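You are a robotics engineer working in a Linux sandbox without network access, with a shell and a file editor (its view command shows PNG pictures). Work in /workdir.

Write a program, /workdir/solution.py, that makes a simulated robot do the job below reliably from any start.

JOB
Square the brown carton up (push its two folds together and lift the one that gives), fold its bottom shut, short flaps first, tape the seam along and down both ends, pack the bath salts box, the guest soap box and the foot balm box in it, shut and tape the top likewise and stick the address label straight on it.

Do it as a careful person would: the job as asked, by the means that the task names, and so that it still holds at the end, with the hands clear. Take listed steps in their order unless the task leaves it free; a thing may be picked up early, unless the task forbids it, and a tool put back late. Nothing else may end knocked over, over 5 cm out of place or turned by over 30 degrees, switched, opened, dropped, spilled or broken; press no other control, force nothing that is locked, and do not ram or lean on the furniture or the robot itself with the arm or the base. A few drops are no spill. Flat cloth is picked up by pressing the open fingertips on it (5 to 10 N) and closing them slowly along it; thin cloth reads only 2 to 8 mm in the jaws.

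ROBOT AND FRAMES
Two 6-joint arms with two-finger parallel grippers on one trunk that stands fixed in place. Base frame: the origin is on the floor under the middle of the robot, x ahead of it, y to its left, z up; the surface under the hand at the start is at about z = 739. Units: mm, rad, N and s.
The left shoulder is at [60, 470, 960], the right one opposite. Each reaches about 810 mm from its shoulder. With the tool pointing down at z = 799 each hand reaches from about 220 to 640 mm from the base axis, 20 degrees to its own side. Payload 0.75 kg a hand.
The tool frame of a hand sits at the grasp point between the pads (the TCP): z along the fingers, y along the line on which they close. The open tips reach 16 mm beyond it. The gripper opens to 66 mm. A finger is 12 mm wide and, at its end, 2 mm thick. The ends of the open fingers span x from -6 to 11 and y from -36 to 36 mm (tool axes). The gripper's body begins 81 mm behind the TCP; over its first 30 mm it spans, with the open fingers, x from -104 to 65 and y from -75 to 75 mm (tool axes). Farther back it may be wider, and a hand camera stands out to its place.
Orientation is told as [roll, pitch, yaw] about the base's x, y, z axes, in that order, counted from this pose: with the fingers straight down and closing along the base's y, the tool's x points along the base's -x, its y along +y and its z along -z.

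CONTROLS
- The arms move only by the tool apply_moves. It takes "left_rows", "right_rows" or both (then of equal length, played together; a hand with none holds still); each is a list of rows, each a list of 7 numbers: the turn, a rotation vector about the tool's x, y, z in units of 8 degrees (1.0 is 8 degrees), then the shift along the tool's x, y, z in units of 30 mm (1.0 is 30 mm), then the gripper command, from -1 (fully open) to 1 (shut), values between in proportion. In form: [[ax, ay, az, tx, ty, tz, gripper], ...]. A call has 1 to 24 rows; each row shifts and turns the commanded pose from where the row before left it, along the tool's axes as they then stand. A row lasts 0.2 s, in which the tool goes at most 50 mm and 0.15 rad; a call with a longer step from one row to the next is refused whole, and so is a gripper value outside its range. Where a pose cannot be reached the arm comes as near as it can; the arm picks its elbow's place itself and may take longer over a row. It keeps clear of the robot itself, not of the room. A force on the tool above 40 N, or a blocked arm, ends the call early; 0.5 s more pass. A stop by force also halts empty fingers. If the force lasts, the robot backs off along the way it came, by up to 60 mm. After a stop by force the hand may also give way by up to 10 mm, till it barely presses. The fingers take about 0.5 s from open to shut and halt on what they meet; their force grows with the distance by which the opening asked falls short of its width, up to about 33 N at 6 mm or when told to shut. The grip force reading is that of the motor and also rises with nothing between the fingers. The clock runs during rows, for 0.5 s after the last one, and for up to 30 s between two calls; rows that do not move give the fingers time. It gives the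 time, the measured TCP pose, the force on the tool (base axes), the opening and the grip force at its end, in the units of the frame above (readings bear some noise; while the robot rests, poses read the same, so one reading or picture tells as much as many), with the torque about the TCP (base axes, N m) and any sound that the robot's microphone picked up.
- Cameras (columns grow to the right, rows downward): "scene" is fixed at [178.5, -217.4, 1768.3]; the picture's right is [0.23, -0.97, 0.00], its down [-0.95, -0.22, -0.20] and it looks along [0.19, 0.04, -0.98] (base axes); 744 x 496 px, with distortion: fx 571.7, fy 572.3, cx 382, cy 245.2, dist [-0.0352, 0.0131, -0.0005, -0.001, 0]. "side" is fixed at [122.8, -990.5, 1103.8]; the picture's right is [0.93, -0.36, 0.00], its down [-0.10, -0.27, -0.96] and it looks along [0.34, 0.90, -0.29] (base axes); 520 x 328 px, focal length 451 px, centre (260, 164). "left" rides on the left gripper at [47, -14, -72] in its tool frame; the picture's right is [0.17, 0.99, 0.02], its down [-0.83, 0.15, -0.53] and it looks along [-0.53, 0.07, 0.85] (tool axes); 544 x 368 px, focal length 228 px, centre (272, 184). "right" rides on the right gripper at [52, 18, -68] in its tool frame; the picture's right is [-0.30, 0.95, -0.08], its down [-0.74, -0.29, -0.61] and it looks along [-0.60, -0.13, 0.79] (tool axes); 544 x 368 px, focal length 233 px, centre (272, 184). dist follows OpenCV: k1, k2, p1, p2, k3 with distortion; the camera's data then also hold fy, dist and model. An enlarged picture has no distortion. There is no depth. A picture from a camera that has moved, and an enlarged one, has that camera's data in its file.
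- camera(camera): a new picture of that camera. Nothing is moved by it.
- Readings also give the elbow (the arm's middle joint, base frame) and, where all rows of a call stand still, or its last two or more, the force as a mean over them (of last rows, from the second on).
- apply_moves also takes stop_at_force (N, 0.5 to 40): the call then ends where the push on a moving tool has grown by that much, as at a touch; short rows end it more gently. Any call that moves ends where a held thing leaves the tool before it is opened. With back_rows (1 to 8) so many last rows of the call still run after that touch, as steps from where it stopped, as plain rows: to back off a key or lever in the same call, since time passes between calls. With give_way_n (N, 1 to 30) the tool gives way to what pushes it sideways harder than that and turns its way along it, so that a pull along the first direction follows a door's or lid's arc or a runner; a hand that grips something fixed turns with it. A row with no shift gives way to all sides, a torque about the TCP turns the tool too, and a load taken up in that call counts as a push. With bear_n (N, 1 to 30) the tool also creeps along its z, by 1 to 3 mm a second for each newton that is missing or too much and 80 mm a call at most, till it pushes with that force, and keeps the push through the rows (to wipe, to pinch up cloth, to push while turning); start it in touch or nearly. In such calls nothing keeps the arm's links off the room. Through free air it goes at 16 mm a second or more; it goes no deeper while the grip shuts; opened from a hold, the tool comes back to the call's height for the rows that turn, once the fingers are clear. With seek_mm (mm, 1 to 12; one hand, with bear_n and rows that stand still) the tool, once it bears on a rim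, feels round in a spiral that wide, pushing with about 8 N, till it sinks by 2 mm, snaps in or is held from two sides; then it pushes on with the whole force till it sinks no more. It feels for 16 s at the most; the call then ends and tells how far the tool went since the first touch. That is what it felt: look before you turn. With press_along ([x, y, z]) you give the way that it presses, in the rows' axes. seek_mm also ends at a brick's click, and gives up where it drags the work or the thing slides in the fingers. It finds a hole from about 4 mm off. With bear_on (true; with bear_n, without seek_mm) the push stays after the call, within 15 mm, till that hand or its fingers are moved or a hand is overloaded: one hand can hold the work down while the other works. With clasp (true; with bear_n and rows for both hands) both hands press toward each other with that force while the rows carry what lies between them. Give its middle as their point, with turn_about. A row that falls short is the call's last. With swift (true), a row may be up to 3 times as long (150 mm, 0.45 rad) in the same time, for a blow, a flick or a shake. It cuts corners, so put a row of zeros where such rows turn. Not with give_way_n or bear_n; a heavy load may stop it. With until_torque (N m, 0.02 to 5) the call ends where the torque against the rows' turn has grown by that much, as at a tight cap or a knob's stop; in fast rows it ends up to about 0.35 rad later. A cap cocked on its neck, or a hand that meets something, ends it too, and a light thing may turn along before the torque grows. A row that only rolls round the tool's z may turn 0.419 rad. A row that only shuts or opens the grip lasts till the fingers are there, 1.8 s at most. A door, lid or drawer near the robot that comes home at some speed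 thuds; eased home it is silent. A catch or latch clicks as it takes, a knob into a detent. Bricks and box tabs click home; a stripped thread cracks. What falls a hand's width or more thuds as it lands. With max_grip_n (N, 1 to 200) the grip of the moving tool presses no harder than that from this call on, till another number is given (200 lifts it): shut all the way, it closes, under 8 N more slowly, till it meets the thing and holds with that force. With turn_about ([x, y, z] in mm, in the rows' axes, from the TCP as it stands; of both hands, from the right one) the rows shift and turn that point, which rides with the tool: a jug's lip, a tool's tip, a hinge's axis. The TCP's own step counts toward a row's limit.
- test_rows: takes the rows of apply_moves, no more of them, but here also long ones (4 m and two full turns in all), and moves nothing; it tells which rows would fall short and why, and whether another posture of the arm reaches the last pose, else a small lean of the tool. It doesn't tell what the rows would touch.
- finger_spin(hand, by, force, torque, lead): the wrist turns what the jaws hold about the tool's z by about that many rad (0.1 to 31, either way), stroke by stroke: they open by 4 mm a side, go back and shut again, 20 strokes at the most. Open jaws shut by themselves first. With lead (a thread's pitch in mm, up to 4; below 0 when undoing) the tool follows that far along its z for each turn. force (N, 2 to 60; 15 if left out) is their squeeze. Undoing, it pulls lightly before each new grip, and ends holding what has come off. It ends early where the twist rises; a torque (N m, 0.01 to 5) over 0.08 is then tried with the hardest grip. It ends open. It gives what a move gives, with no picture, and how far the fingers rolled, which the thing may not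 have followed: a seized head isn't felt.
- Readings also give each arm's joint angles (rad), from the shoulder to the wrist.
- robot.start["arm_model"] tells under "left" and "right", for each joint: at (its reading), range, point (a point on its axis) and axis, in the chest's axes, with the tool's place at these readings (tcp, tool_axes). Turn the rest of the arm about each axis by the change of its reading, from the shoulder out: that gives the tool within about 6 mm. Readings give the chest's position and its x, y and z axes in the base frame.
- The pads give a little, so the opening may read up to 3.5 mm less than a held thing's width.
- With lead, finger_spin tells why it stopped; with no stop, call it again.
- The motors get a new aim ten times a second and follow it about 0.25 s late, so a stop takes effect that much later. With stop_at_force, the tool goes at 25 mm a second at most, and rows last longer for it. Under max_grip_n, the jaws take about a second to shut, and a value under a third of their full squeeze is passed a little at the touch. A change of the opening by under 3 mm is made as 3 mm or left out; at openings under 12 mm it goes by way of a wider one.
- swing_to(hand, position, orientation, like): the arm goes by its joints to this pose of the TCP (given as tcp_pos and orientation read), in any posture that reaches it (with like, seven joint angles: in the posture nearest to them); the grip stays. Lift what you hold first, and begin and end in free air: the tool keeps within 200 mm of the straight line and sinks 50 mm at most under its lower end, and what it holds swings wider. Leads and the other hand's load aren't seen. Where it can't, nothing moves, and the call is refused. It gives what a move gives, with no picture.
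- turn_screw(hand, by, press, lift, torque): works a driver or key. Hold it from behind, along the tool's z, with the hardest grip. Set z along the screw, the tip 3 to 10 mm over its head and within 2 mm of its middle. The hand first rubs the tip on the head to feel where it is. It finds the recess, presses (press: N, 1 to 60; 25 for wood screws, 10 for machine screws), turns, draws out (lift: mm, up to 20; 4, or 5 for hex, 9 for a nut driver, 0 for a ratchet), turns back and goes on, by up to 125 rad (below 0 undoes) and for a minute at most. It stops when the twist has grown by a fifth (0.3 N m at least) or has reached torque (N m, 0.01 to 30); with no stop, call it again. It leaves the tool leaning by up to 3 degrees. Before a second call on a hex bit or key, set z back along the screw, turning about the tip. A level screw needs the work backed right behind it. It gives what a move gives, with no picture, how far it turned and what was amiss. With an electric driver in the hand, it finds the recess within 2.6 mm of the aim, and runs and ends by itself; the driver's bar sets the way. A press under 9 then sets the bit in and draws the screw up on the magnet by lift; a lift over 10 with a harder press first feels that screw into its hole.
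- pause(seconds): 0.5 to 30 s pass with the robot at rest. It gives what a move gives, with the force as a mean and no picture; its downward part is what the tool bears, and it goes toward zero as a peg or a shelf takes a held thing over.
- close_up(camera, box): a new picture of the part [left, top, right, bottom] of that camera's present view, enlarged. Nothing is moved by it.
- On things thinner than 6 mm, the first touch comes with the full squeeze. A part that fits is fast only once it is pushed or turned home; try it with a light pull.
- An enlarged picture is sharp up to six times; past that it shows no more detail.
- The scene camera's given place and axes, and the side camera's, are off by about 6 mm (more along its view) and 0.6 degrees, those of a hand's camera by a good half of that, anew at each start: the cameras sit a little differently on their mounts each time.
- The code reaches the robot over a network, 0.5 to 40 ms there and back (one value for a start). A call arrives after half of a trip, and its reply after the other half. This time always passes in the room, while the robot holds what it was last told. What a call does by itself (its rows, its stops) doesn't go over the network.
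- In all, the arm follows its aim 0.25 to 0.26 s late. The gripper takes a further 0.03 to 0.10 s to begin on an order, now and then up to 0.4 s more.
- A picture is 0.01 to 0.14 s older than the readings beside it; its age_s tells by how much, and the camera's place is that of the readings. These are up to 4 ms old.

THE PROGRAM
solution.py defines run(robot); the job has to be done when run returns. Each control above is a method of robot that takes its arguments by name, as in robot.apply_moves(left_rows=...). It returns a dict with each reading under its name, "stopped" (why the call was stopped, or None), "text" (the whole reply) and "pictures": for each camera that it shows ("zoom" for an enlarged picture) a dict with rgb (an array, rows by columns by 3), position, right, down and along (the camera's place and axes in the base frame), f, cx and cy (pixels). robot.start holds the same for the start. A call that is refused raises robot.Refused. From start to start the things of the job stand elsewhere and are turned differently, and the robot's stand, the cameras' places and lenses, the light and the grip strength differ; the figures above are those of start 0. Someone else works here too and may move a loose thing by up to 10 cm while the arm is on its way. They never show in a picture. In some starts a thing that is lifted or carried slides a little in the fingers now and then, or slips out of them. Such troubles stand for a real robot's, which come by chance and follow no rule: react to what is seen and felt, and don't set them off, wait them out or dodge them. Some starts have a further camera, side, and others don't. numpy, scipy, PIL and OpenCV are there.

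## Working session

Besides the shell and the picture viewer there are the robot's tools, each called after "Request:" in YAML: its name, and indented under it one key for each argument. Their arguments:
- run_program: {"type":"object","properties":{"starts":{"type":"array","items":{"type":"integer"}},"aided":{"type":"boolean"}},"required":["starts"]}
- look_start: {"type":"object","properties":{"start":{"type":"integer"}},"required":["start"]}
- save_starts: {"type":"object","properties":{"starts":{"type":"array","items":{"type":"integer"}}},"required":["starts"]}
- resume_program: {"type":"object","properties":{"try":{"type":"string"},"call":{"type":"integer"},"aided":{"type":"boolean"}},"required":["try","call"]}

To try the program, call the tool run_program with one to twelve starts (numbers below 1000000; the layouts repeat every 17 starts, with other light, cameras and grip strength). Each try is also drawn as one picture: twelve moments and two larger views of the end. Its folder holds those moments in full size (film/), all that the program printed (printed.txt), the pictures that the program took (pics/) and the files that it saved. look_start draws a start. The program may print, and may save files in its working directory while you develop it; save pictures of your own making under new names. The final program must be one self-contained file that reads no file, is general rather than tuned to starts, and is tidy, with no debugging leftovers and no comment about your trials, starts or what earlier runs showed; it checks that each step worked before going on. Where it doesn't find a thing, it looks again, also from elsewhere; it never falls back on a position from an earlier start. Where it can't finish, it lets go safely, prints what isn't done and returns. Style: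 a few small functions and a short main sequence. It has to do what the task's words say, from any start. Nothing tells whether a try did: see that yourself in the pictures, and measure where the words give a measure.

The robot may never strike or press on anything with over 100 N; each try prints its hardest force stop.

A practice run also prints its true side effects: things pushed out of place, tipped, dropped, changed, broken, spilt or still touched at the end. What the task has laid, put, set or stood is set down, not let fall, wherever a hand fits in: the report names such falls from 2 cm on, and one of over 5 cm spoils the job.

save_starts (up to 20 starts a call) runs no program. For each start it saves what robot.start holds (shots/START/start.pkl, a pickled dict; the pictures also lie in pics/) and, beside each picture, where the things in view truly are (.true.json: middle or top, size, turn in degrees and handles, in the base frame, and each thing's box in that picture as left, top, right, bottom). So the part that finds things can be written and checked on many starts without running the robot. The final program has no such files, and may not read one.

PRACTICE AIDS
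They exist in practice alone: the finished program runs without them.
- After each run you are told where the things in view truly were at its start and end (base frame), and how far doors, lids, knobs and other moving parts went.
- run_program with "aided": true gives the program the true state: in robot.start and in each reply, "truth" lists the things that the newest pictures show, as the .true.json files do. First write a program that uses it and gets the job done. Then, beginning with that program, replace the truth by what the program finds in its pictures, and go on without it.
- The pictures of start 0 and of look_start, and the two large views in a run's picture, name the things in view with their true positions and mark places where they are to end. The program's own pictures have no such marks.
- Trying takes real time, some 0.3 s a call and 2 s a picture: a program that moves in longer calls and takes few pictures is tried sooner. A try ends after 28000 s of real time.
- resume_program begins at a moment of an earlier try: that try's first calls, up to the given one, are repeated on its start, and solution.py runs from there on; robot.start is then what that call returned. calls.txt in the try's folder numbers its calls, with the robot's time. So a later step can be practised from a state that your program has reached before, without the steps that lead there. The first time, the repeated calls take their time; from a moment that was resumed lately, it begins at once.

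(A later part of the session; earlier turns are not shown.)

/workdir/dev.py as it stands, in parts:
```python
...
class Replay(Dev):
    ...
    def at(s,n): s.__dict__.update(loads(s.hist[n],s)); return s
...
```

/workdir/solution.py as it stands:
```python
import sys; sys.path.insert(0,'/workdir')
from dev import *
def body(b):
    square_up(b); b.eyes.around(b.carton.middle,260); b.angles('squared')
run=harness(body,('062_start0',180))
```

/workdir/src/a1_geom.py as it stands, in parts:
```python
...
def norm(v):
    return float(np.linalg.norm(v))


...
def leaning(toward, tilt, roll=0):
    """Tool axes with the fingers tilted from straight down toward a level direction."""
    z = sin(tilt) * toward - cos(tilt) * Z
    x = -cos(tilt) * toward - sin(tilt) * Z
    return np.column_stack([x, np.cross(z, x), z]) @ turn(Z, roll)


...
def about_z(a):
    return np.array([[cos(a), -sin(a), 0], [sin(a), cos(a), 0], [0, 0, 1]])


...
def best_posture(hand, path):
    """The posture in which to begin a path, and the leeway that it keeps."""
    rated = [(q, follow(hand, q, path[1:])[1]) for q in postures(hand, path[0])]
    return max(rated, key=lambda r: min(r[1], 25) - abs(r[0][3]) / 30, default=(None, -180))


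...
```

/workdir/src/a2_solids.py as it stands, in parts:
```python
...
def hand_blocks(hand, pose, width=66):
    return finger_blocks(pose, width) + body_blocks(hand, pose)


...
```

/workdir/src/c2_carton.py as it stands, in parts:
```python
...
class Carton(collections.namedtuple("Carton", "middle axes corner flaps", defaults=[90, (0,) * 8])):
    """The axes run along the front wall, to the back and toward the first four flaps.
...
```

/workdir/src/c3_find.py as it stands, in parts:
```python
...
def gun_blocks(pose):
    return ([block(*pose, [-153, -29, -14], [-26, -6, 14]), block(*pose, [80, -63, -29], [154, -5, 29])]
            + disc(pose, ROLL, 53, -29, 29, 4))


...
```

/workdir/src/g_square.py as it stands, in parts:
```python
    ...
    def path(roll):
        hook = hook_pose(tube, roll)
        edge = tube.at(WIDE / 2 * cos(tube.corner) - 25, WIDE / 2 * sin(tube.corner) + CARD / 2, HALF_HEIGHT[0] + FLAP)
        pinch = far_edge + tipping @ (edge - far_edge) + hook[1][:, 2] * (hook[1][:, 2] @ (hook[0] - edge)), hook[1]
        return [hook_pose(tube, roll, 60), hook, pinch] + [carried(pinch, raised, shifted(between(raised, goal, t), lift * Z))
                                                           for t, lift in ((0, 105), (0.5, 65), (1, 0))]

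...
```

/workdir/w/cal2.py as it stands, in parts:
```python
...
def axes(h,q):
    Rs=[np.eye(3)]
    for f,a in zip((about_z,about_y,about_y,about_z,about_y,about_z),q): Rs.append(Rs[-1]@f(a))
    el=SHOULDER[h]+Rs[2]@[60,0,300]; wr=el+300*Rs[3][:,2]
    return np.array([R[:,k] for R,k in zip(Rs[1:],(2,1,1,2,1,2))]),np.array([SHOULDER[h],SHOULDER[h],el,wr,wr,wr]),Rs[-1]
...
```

```bash
cd /workdir && for r in 047 053 054; do echo "#### $r"; tail -n +4 runs/${r}_start8/solution.py; cut -c1-190 runs/${r}_start8/log.txt | tail -$([ $r = 047 ] && echo 6 || echo 26); done
```

```text
#### 047
def body(b):
    C,ex,n,up,th=tcarton(b); ex=heading(bearing(ex)); n=np.cross(Z,ex); F=np.array([ex,n,Z])
    t=b.truth['red tape gun']; g=np.array(t['centre']); G=about_z(t['yaw']); H=g+G@[-46,-18,-3]
    R=leaning(G@X,32,180)
    b.reach(right=[(H+Z*70-G@X*20,R),(H,R)],right_width=66)
    b.move(right=(H+Z*40,R)); b.settle(right=(H+Z*40,R))
    b.shift(right=-Z*40,speed=60); b.settle(right=(H,R)); b.jaws(right=0); b.show('right')
    b.move(right=(H+Z*260-G@X*130,leaning(G@X,10,180)),speed=80,rest=2); b.zoom('side',g+Z*200-G@X*120,250)
    def cal():
        c,G,k=tgun(b); p,R=b.pose('right')
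        if k<b.n: G=R@leaning(X,50,180).T; c=p+G@[46,18,3]
        b.v.update(rol=R.T@(c+G@[139,-55,0]-p),RG=G.T@R,C=C,F=F,off=0*Z); b.say(k,b.v['rol'],rotvec(G.T@R@leaning(X,0,180).T)); return Tape(b)
    t=cal()
    b.reach(right=[t.gp(160,85,-35),t.gp(0,65,25),t.gp(-125,0,50)],height=1140); b.move(right=t.gp(150,15,-35)); b.settle(right=t.gp(150,15,-35)); t.rep('start',200)
    t=cal()
    b.move(right=t.gp(135,15,-35));b.settle(right=t.gp(135,15,-35)); t.rep('near')
    t.off=b.v['off']=b.aim['right'][0]-t.gp(135,15,-35)[0]
    for x,pic in((122,0),(114,0),(106,100),(98,100),(88,100),(78,100)): t.go(x,15,-35,pic)
run=harness(body,('043_start8',136))
    ~~~~~~~^^^^^^^^^^^^^^^^^^^^^^^^^^^^^^^^^^^^^^^^^^^^^^^^^^^^^^^^^^^^^^^^^^^^
  File "/workdir/src/b_arms.py", line 107, in reach
    raise Failed(f"the {hand} hand cannot reach {path[0][0].round()}")
dev.Failed: the right hand cannot reach [ 624. -376. 1073.]

[148] END t 222.4 real 28.8
#### 053
def body(b):
    C,ex,n,up,th=tcarton(b); ex=heading(bearing(ex)); n=np.cross(Z,ex); F=np.array([ex,n,Z]); b.v.update(C=C,F=F)
    t=Tape(b)
    RL=leaning(heading(-90),50,0); P=C+F.T@[-5,20,54]
    b.grip['left']=1; b.move(left=tips_at(P+40*Z+130*Y+30*X,RL))
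    for x,z,a in((62,85,10),(62,85,10),(62,48,10),(20,48,10),(-20,48,10),(-60,48,10),(-98,48,10)): t.fgo(x,z,a,speed=70)
    b.move(left=tips_at(P+25*Z,RL)); b.settle(left=tips_at(P+15*Z,RL)); b.shift(left=-40*Z,speed=60); b.say(F@(b.tips('left')-C),b.now['left_force'])
    for x,z,a in((-110,50,10),(-135,70,30),(-142,60,46),(-140,40,49),(-115,40,52),(-104,40,52),(-104,20,52),(-104,0,52)): t.fgo(x,z,a,speed=60)
    b.zoom('side',C-110*ex+20*Z,150)
    for x,z,a in((-140,0,50),(-150,0,30),(-165,0,10),(-185,0,0),(-215,0,0),(-240,30,0)): t.fgo(x,z,a,speed=80)
    b.zoom('side',C-110*ex+20*Z,150); b.move(left=tips_at(P+40*Z+130*Y+30*X,RL)); b.zoom('scene',C-50*ex+50*Z,170)
run=harness(body,('051_start8',177))
[194] STOP ['right hand out of reach, approached as far as the arm can: row 1 (row 1: the arm is stretched; short by 7.0 mm and 0.035 rad)']
[194] (-142, 60, 46) read [-143.    64.    91.7] true [-129.2   -4.3   96.8] F [-1.3  2.2 -0.9] M [-0.4  2.7 -0.9] w 21.9 [374.0, -187.0, 865.0] -46.0
[195] STOP ['right hand out of reach, approached as far as the arm can: row 2 (row 2: the arm is stretched; short by 10.0 mm and 0.035 rad)']
[195] (-140, 40, 49) read [-143.4   65.1   83.4] true [-130.7   -4.    88.5] F [ 1.7 -2.9 -4.1] M [2.5 3.1 1.6] w 21.9 [374.0, -187.0, 865.0] -46.0
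[196] STOP ['right hand out of reach, approached as far as the arm can: row 3 (row 3: the arm is stretched; short by 11.0 mm and 0.07 rad)']
[196] (-115, 40, 52) read [-146.1   63.4   68.7] true [-130.    -2.3   69.3] F [-4.6  3.1 -1.2] M [-1.   4.1 -2. ] w 21.9 [374.0, -187.0, 865.0] -46.0
[197] STOP ['right hand out of reach, approached as far as the arm can: row 3 (row 3: the arm is stretched; short by 9.0 mm and 0.07 rad)']
[197] (-104, 40, 52) read [-124.4   69.6   68.9] true [-114.6   -8.8   71.4] F [-0.9 -6.2 -3.2] M [-0.6  5.2 -2.5] w 21.9 [374.0, -187.0, 865.0] -46.0
[198] STOP ['right hand out of reach, approached as far as the arm can: row 3 (row 3: the arm is stretched; short by 12.0 mm and 0.035 rad)']
[198] (-104, 20, 52) read [-117.2   77.4   59.1] true [-112.8  -11.1   65.2] F [-0.4 -5.6  0.4] M [ 1.5  4.6 -1. ] w 21.9 [374.0, -187.0, 865.0] -46.0
[199] STOP ['right hand out of reach, approached as far as the arm can: row 1 (row 1: the arm would meet the other arm; short by 9.0 mm and 0.0 rad)', 'the left forearm leant on something, u
[199] (-104, 0, 52) read [-115.4   78.3   59.6] true [-112.6  -10.5   64. ] F [-8.7  2.9  6.6] M [-0.3  4.4 -3.9] w 21.9 [374.0, -187.0, 865.0] -46.0
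[201] STOP ['right hand out of reach, approached as far as the arm can: row 1 (row 1: the arm is stretched; short by 15.0 mm and 0.017 rad)', 'the left forearm leant on something, up to 5 N'
[201] (-140, 0, 50) read [-115.4   78.3   59.6] true [-112.6  -10.5   64. ] F [-1.1 -7.   1.7] M [2.4 4.  0.1] w 21.9 [374.0, -187.0, 865.0] -46.0
[202] STOP ['right hand out of reach, approached as far as the arm can: row 1 (row 1: the arm would meet the other arm; short by 8.0 mm and 0.087 rad)', 'the left forearm leant on something,
[202] (-150, 0, 30) read [-115.4   78.3   59.6] true [-112.6  -10.5   64. ] F [-0.2 -7.   2. ] M [ 1.9  3.9 -0.5] w 21.9 [374.0, -187.0, 865.0] -46.0
[203] STOP ['right hand out of reach, approached as far as the arm can: row 1 (row 1: the arm would meet the other arm; short by 9.0 mm and 0.087 rad)', 'the left forearm leant on something,
[203] (-165, 0, 10) read [-115.5   79.2   59.3] true [-112.6  -10.6   64. ] F [-9.1  3.7  7.2] M [ 0.3  3.5 -4.1] w 21.9 [374.0, -187.0, 865.0] -46.0
[204] STOP ['right hand out of reach, approached as far as the arm can: row 1 (row 1: the arm would meet the other arm; short by 9.0 mm and 0.087 rad)', 'the left forearm leant on something,
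[204] (-185, 0, 0) read [-115.3   79.    59.5] true [-112.6  -10.7   64. ] F [-9.6  3.5  7.2] M [-0.1  3.3 -3.2] w 21.9 [374.0, -187.0, 865.0] -46.0
[205] STOP ['right hand out of reach, approached as far as the arm can: row 1 (row 1: the arm would meet the other arm; short by 7.0 mm and 0.087 rad)', 'the left forearm leant on something,
[205] (-215, 0, 0) read [-115.3   79.    59.5] true [-112.6  -10.7   64. ] F [-8.1  4.1  7. ] M [ 0.4  3.1 -3.3] w 21.9 [374.0, -187.0, 865.0] -46.0
[206] STOP ['right hand out of reach, approached as far as the arm can: row 1 (row 1: the arm would meet the other arm; short by 7.0 mm and 0.087 rad)', 'the left forearm leant on something,
[206] (-240, 30, 0) read [-115.3   79.    59.5] true [-112.6  -10.7   64. ] F [-9.1  3.2  7.3] M [ 0.1  2.9 -3.1] w 21.9 [374.0, -187.0, 865.0] -46.0
[208] STOP ['the left forearm leant on something, up to 7 N']
[209] END t 279.6 real 51.2
#### 054
def frame(b):
    C,ex,n,up,th=tcarton(b); ex=heading(bearing(ex)); n=np.cross(Z,ex); F=np.array([ex,n,Z]); b.v.update(C=C,F=F); return C,ex,n,F,Tape(b)
def body(b):
    C,ex,n,F,t=frame(b)
    RL=leaning(heading(-80),55,0); P=C+F.T@[-8,95,0]
    t.go(-98,85,10)
    b.move(left=[tips_at(P+70*Z+40*n-50*ex,RL),tips_at(P,RL)]); b.settle(left=tips_at(P,RL)); b.shift(-80*n,-55*n,speed=60); b.angles('pushed')
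    if b.now['t']!=b.robot.start['t']: C,ex,n,F,t=frame(b)
    else: C=t.C=C-55*n
    b.shift(left=35*n+75*Z)
    c,G,k=tgun(b); p,R=b.pose('right'); b.say(R.T@(c+G@[139,-55,0]-p),rotvec(G.T@R@leaning(X,0,180).T))
    RL=leaning(heading(-75),55,0); P=C+F.T@[25,40,54]
    for x,z,a in((-95,85,10),(-95,48,10),(-116,50,10),(-135,62,30)): t.fgo(x,z,a,speed=60)
    b.move(left=tips_at(P+25*Z,RL)); b.settle(left=tips_at(P+15*Z,RL)); b.shift(left=-40*Z,speed=60); b.say(F@(b.tips('left')-C),b.now['left_force'])
    for x,z,a in((-150,58,52),(-150,38,52),(-125,38,52),(-114,38,52),(-114,20,52),(-114,0,52)): t.fgo(x,z,a,speed=60)
    b.zoom('side',C-110*ex+20*Z,150)
    for x,z,a in((-150,0,50),(-160,0,30),(-175,0,10),(-195,0,0),(-225,0,0),(-250,30,0)): t.fgo(x,z,a,speed=80)
    b.zoom('side',C-110*ex+20*Z,150); b.zoom('scene',C-50*ex+50*Z,170)
run=harness(body,('053_start8',185))
[186] (-98, 85, 10) read [-102.8   24.6  104.5] true [-90.7  -4.7  96.6] F [ 2.8 -9.2 -9.5] M [2.3 1.1 0.1] w 21.9 [374.0, -187.0, 865.0] -46.0
[189] pushed bbf=90 bw=88 fbf=90 lbf=93 lw=92 rbf=91 rw=92 | [[360.0, -255.0, 865.0], -32.0, 90]
[190] [152.4  21.4 125.2] [ -1.1 -42.5  -2.8]
[191] (-95, 85, 10) read [-94.2  10.  100. ] true [-85.4 -18.2  92.6] F [ 0.2  7.1 -1.4] M [1.9 1.1 0. ] w 21.9 [360.0, -255.0, 865.0] -32.0
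[192] (-95, 48, 10) read [-94.4  20.4  74.4] true [-84.7  -9.   67.2] F [ 0.  -0.2  0.4] M [-1.5  0.8  0.2] w 21.9 [360.0, -255.0, 865.0] -32.0
[193] (-116, 50, 10) read [-116.6   24.1   71.7] true [-106.    -6.9   64.7] F [-0.3 -6.4 -3.9] M [0.2 2.4 0.5] w 21.9 [346.0, -255.0, 866.0] -33.0
[194] (-135, 62, 30) read [-136.6   27.9   79. ] true [-117.6   -2.1   68.4] F [ 2.5 -6.2 -7.2] M [1.5 3.3 1.3] w 21.6 [361.0, -255.0, 865.0] -32.0
[200] [28.  37.3 57. ] [4.7, -6.3, 11.3]
[201] (-150, 58, 52) read [-151.5   33.5   73.9] true [-125.4    1.3   70.6] F [ 4.8 -5.1 -5.7] M [0.3 4.8 1.2] w 21.6 [361.0, -255.0, 865.0] -32.0
[202] (-150, 38, 52) read [-152.1   35.1   59.7] true [-127.7    1.7   55.6] F [-0.5  0.2 -1.4] M [-0.1  3.1 -1.5] w 21.6 [361.0, -255.0, 865.0] -32.0
[203] STOP ['heard: rip']
[203] (-125, 38, 52) read [-151.9   38.    59.5] true [-126.6    2.9   55. ] F [-12.5   5.3   4.5] M [-1.8  3.4 -3.3] w 21.6 [361.0, -255.0, 865.0] -32.0
[204] (-114, 38, 52) read [-132.3   35.4   59.3] true [-108.1   -3.5   55.8] F [-9.3  5.5  3.1] M [-1.8  1.3 -3. ] w 21.6 [379.0, -267.0, 865.0] -30.0
[205] (-114, 20, 52) read [-127.2   36.4   40.3] true [-112.   -30.9   41.2] F [-3.2  0.8 -1.1] M [ 1.   4.4 -3. ] w 22.1 [379.0, -268.0, 865.0] -30.0
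[206] STOP ['heard: snap']
[206] (-114, 0, 52) read [-124.5   52.3   17.8] true [-114.8  -30.3   25.3] F [-0.1 -6.6 -1.6] M [-1.3  3.7 -4. ] w 22.1 [379.0, -268.0, 865.0] -30.0
[208] (-150, 0, 50) read [-149.9   75.6   17.8] true [-135.9    4.6   21.6] F [ 4.3 -5.9 -5.3] M [2.6 3.  1.5] w 21.9 [379.0, -267.0, 865.0] -30.0
[209] (-160, 0, 30) read [-170.1   76.1   15.4] true [-153.     9.4   16.3] F [-6.7  8.3 -0.6] M [ 0.7  0.4 -1. ] w 21.9 [379.0, -267.0, 865.0] -30.0
[210] (-175, 0, 10) read [-202.    75.    33.5] true [-181.8   11.7   29.8] F [-9.1  7.5  8.2] M [-0.1 -1.2  0. ] w 21.9 [379.0, -267.0, 865.0] -30.0
[211] (-195, 0, 0) read [-221.4   64.4   30.5] true [-203.1    4.5   25.1] F [-7.5  6.9  7.5] M [ 0.2 -0.2  0.7] w 21.9 [379.0, -267.0, 865.0] -30.0
[212] (-225, 0, 0) read [-227.6   58.9   22.8] true [-213.6    0.5   17.7] F [-1.5  2.6 -1.7] M [2.7 2.2 0.5] w 21.9 [379.0, -267.0, 865.0] -30.0
[213] (-250, 30, 0) read [-246.6   52.5   46.8] true [-232.5   -7.    42.9] F [ 1.1 -5.6 -7.7] M [2.4 1.6 0.5] w 21.9 [379.0, -267.0, 865.0] -30.0
[215] END t 289.8 real 52.0
```

```bash
cd /workdir
cat > w/t.py <<'E'
import sys; sys.path[:0]=['/workdir','/workdir/w']
from plan1 import *
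def gun_at(C,x,z,a):
    u=-C.axes[:,0]; xg=-Z*cos(a)-u*sin(a); yg=-u*cos(a)+Z*sin(a); G=np.column_stack([xg,yg,np.cross(xg,yg)])
    return C.at(x,0,z)-G@ROLLER,G
def hand(g,b): return g[0]+g[1]@[-46,-18,-3],g[1]@leaning(X,b,180)
def ok(C,x,zs,a,b):
    for z in zs:
        g=gun_at(C,x,z,a); h=hand(g,b); q,l=best_posture('right',[h])
        if l<8 or norm(h[0]-200*h[1][:,2]-SHOULDER['right'])>585 or gap(gun_blocks(g)+hand_blocks('right',h,22),TRUNK)<12: return False
    return True
for b in(25,42):
  print('beta',b)
  for x in(380,420):
   for y in(-100,-160,-220):
    o=[]
    for yaw in(-60,-45,-30,-15,0):
        Cs=[Carton(np.array([x,y,738.+h]),about_z(yaw)) for h in(127,52)]
        s=next((a for a in range(-60,30,4) if all(ok(C,128,(0,62),a,b) for C in Cs)),None)
        e=[next((a for a in range(90,30,-3) if ok(C,-128,(0,62),a,b)),None) for C in Cs]
        o.append(f'{yaw}:{s},{e[0]}/{e[1]}')
    print(x,y,' '.join(o))
E
python3 w/t.py
```

```text
beta 25
380 -100 -60:-60,51/57 -45:-60,78/57 -30:-56,78/57 -15:-20,78/51 0:0,78/51
380 -160 -60:-60,78/57 -45:-60,78/57 -30:-56,78/57 -15:-24,78/51 0:-8,78/51
380 -220 -60:-60,78/57 -45:-60,78/57 -30:-56,78/57 -15:-28,78/51 0:-8,54/36
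420 -100 -60:-60,51/57 -45:-60,78/57 -30:-40,78/57 -15:-8,78/57 0:8,78/57
420 -160 -60:-60,81/60 -45:-60,78/57 -30:-44,78/57 -15:-12,78/57 0:4,78/57
420 -220 -60:-60,81/60 -45:-60,78/57 -30:-40,78/57 -15:-16,78/57 0:0,45/42
beta 42
380 -100 -60:-60,None/36 -45:-60,75/60 -30:-32,81/57 -15:-8,81/51 0:8,81/51
380 -160 -60:-60,51/60 -45:-60,81/60 -30:-36,81/57 -15:-12,81/51 0:0,81/51
380 -220 -60:-60,81/60 -45:-60,81/60 -30:-32,81/57 -15:-12,81/51 0:0,81/51
420 -100 -60:-60,None/36 -45:-60,78/60 -30:-16,81/60 -15:4,81/60 0:12,81/60
420 -160 -60:-60,51/60 -45:-60,81/60 -30:-20,81/60 -15:0,81/60 0:8,81/60
420 -220 -60:-60,81/63 -45:-56,81/60 -30:-20,81/60 -15:-4,81/60 0:8,81/54
```

```bash
cd /workdir && wc -l src/*.py dev.py
```

```text
  165 src/a1_geom.py
   49 src/a2_solids.py
  171 src/b_arms.py
  184 src/c1_sight.py
   39 src/c2_carton.py
  132 src/c3_find.py
   67 src/d_calibrate.py
   96 src/e_cell.py
   95 src/f_boxes.py
  213 src/g_square.py
   95 dev.py
 1306 total
```

```bash
cd /workdir && cat src/a1_geom.py src/a2_solids.py
```

```text
import collections
import contextlib
import itertools
import re

import cv2
import numpy as np
from scipy import ndimage, optimize
from scipy.spatial.transform import Rotation

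X, Y, Z = np.eye(3)
HANDS = ("left", "right")


class Failed(Exception):
    """A step of the job could not be done."""


# ---------------------------------------------------------------- geometry (mm, degrees)

def turn(axis, degrees):
    return Rotation.from_rotvec(np.radians(degrees) * np.asarray(axis, float)).as_matrix()


def rotvec(R):
    return np.degrees(Rotation.from_matrix(R).as_rotvec())


def norm(v):
    return float(np.linalg.norm(v))


def unit(v):
    return np.asarray(v, float) / norm(v)


def sin(degrees):
    return np.sin(np.radians(degrees))


def cos(degrees):
    return np.cos(np.radians(degrees))


def heading(degrees):
    return np.array([cos(degrees), sin(degrees), 0.0])


def bearing(v):
    return float(np.degrees(np.arctan2(v[1], v[0])))


def wrap(degrees, period=360):
    return (degrees + period / 2) % period - period / 2


def leaning(toward, tilt, roll=0):
    """Tool axes with the fingers tilted from straight down toward a level direction."""
    z = sin(tilt) * toward - cos(tilt) * Z
    x = -cos(tilt) * toward - sin(tilt) * Z
    return np.column_stack([x, np.cross(z, x), z]) @ turn(Z, roll)


def tips_at(point, R):
    """The tool pose that puts the fingertips on a point."""
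    return np.asarray(point, float) - R @ TIP, R


def shifted(pose, by):
    return pose[0] + by, pose[1]


def between(a, b, t):
    return a[0] + t * (b[0] - a[0]), a[1] @ turn(rotvec(a[1].T @ b[1]), t)


# ---------------------------------------------------------------- the arms' kinematics

TIP = np.array([2.5, 0, 16])
SHOULDER = {"left": np.array([60.0, 470, 960]), "right": np.array([60.0, -470, 960])}
LIMITS = np.array([[-175, 175], [-104, 70], [2, 178], [-175, 175], [-105, 126], [-175, 175]])


def about_y(a):
    return np.array([[cos(a), 0, sin(a)], [0, 1, 0], [-sin(a), 0, cos(a)]])


def about_z(a):
    return np.array([[cos(a), -sin(a), 0], [sin(a), cos(a), 0], [0, 0, 1]])


def outward(hand, point):
    """The level direction from a shoulder to a point."""
    return heading(bearing(point - SHOULDER[hand]))


def forward(hand, q):
    upper = about_z(q[0]) @ about_y(q[1])
    lower = upper @ about_y(q[2])
    R = lower @ about_z(q[3]) @ about_y(q[4]) @ about_z(q[5])
    return SHOULDER[hand] + upper @ [60, 0, 300] + 300 * lower[:, 2] + 200 * R[:, 2], R


def postures(hand, pose):
    """Both sets of joint angles that give a tool pose; none where it is too far."""
    d = pose[0] - 200 * pose[1][:, 2] - SHOULDER[hand]
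    upper, crook = np.hypot(60, 300), bearing([300, 60])
    if norm(d) > 598:
        return []
    bend = np.degrees(np.arccos(max(-1, (d @ d - upper ** 2 - 300 ** 2) / (600 * upper))))
    lift = bearing([d[2], norm(d[:2])]) - bearing([upper + 300 * cos(bend), 300 * sin(bend)]) - crook
    M = (about_z(bearing(d)) @ about_y(lift + bend + crook)).T @ pose[1]
    nod = np.degrees(np.arccos(np.clip(M[2, 2], -1, 1)))
    return [np.array([bearing(d), lift, bend + crook, bearing(s * M[:2, 2]), s * nod,
                      bearing([-s * M[2, 0], s * M[2, 1]])]) for s in (1, -1)]


def nearest(hand, pose, q):
    """The joint angles for a pose that lie nearest to q; None where it is too far."""
    return min((q + wrap(o - q) for o in postures(hand, pose)), key=lambda o: norm(o - q), default=None)


def nudged(hand, pose, q, by):
    """Where a pose that rides on the hand gets to when the joints turn on from q."""
    (p0, R0), (p1, R1) = forward(hand, q), forward(hand, q + by)
    return p1 + R1 @ R0.T @ (pose[0] - p0), R1 @ R0.T @ pose[1]


def leeway(q):
    """Degrees left to the nearest joint limit, or to a wrist too straight to steer."""
    return float(min(*(q - LIMITS[:, 0]), *(LIMITS[:, 1] - q), abs(q[4]) - 12))


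def follow(hand, q, path):
    """The joint angles at the end of a path begun at q, and the least leeway on it."""
    least, a = leeway(q), forward(hand, q)
    for b in path:
        n = int(max(norm(b[0] - a[0]) / 20, norm(rotvec(a[1].T @ b[1])) / 6)) + 1
        for k in range(1, n + 1):
            q = nearest(hand, between(a, b, k / n), q)
            if q is None:
                return q, -180
            least = min(least, leeway(q))
        a = b
    return q, least


def best_posture(hand, path):
    """The posture in which to begin a path, and the leeway that it keeps."""
    rated = [(q, follow(hand, q, path[1:])[1]) for q in postures(hand, path[0])]
    return max(rated, key=lambda r: min(r[1], 25) - abs(r[0][3]) / 30, default=(None, -180))


def place_with_wrist(hand, q, point):
    """Joint angles that bring the tool to a point with the wrist joints as in q."""
    q = q.copy()
    for _ in range(8):
        p = forward(hand, q)[0]
        if norm(point - p) < 0.1:
            break
        J = np.column_stack([forward(hand, q + e)[0] - p for e in 0.1 * np.eye(6)[:3]]) * 10
        q[:3] += np.clip(np.linalg.solve(J.T @ J + 0.01 * np.eye(3), J.T @ (point - p)), -10, 10)
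        q[2] = np.clip(q[2], 30, 170)
    return q


# ---------------------------------------------------------------- solids, as lists of blocks

def block(origin, R, low, high):
    low, high = np.asarray(low, float), np.asarray(high, float)
    return origin + R @ (low + high) / 2, R, np.abs(high - low) / 2


def finger_blocks(pose, width):
    slices = (4, 16, 8, 5), (-14, 4, 14, 11), (-34, -14, 21, 18), (-75, -34, 29, 22)
    return [block(*pose, [-x, s * width / 2, low], [x, s * (width / 2 + y), high])
            for low, high, x, y in slices for s in (1, -1)]


def body_blocks(hand, pose):
    """The gripper's body with its cameras, the wrist and the forearm."""
    parts = (([-30, -75, -100], [30, 75, -77]), ([-112, -26, -138], [15, 26, -95]),
             ([15, -28, -105], [65, 28, -66]), ([-36, -36, -225], [36, 36, -125]))
    blocks = [block(*pose, *part) for part in parts]
    for q in postures(hand, pose)[:1]:
        blocks.append(block(pose[0] - 200 * pose[1][:, 2], about_z(q[0]) @ about_y(q[1] + q[2]),
                            [-30, -30, -300], [30, 30, 20]))
    return blocks


def gaps(some, others):
    """How far each block is at least from each of the others; below 0 they overlap."""
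    ca, Ra, ha = (np.array(v)[:, None] for v in zip(*some))
    cb, Rb, hb = (np.array(v)[None] for v in zip(*others))
    A, B = np.broadcast_arrays(Ra.swapaxes(-1, -2), Rb.swapaxes(-1, -2))
    across = np.cross(A[:, :, :, None], B[:, :, None]).reshape(*A.shape[:2], 9, 3) + 1e-9
    axes = np.concatenate([A, B, across / np.linalg.norm(across, axis=-1, keepdims=True)], axis=2)
    spans = sum((np.abs(axes @ R) * h[:, :, None]).sum(-1) for R, h in ((Ra, ha), (Rb, hb)))
    return (np.abs((axes * (ca - cb)[:, :, None]).sum(-1)) - spans).max(-1)


def hand_blocks(hand, pose, width=66):
    return finger_blocks(pose, width) + body_blocks(hand, pose)


def gap(some, others):
    return float(gaps(some, others).min()) if some and others else np.inf


def corners(blocks):
    return np.array([c + R @ (h * s) for c, R, h in blocks for s in itertools.product((1, -1), repeat=3)])


TRUNK = [block(np.zeros(3), np.eye(3), [-200, -600, 600], [172, 600, 842])]
```

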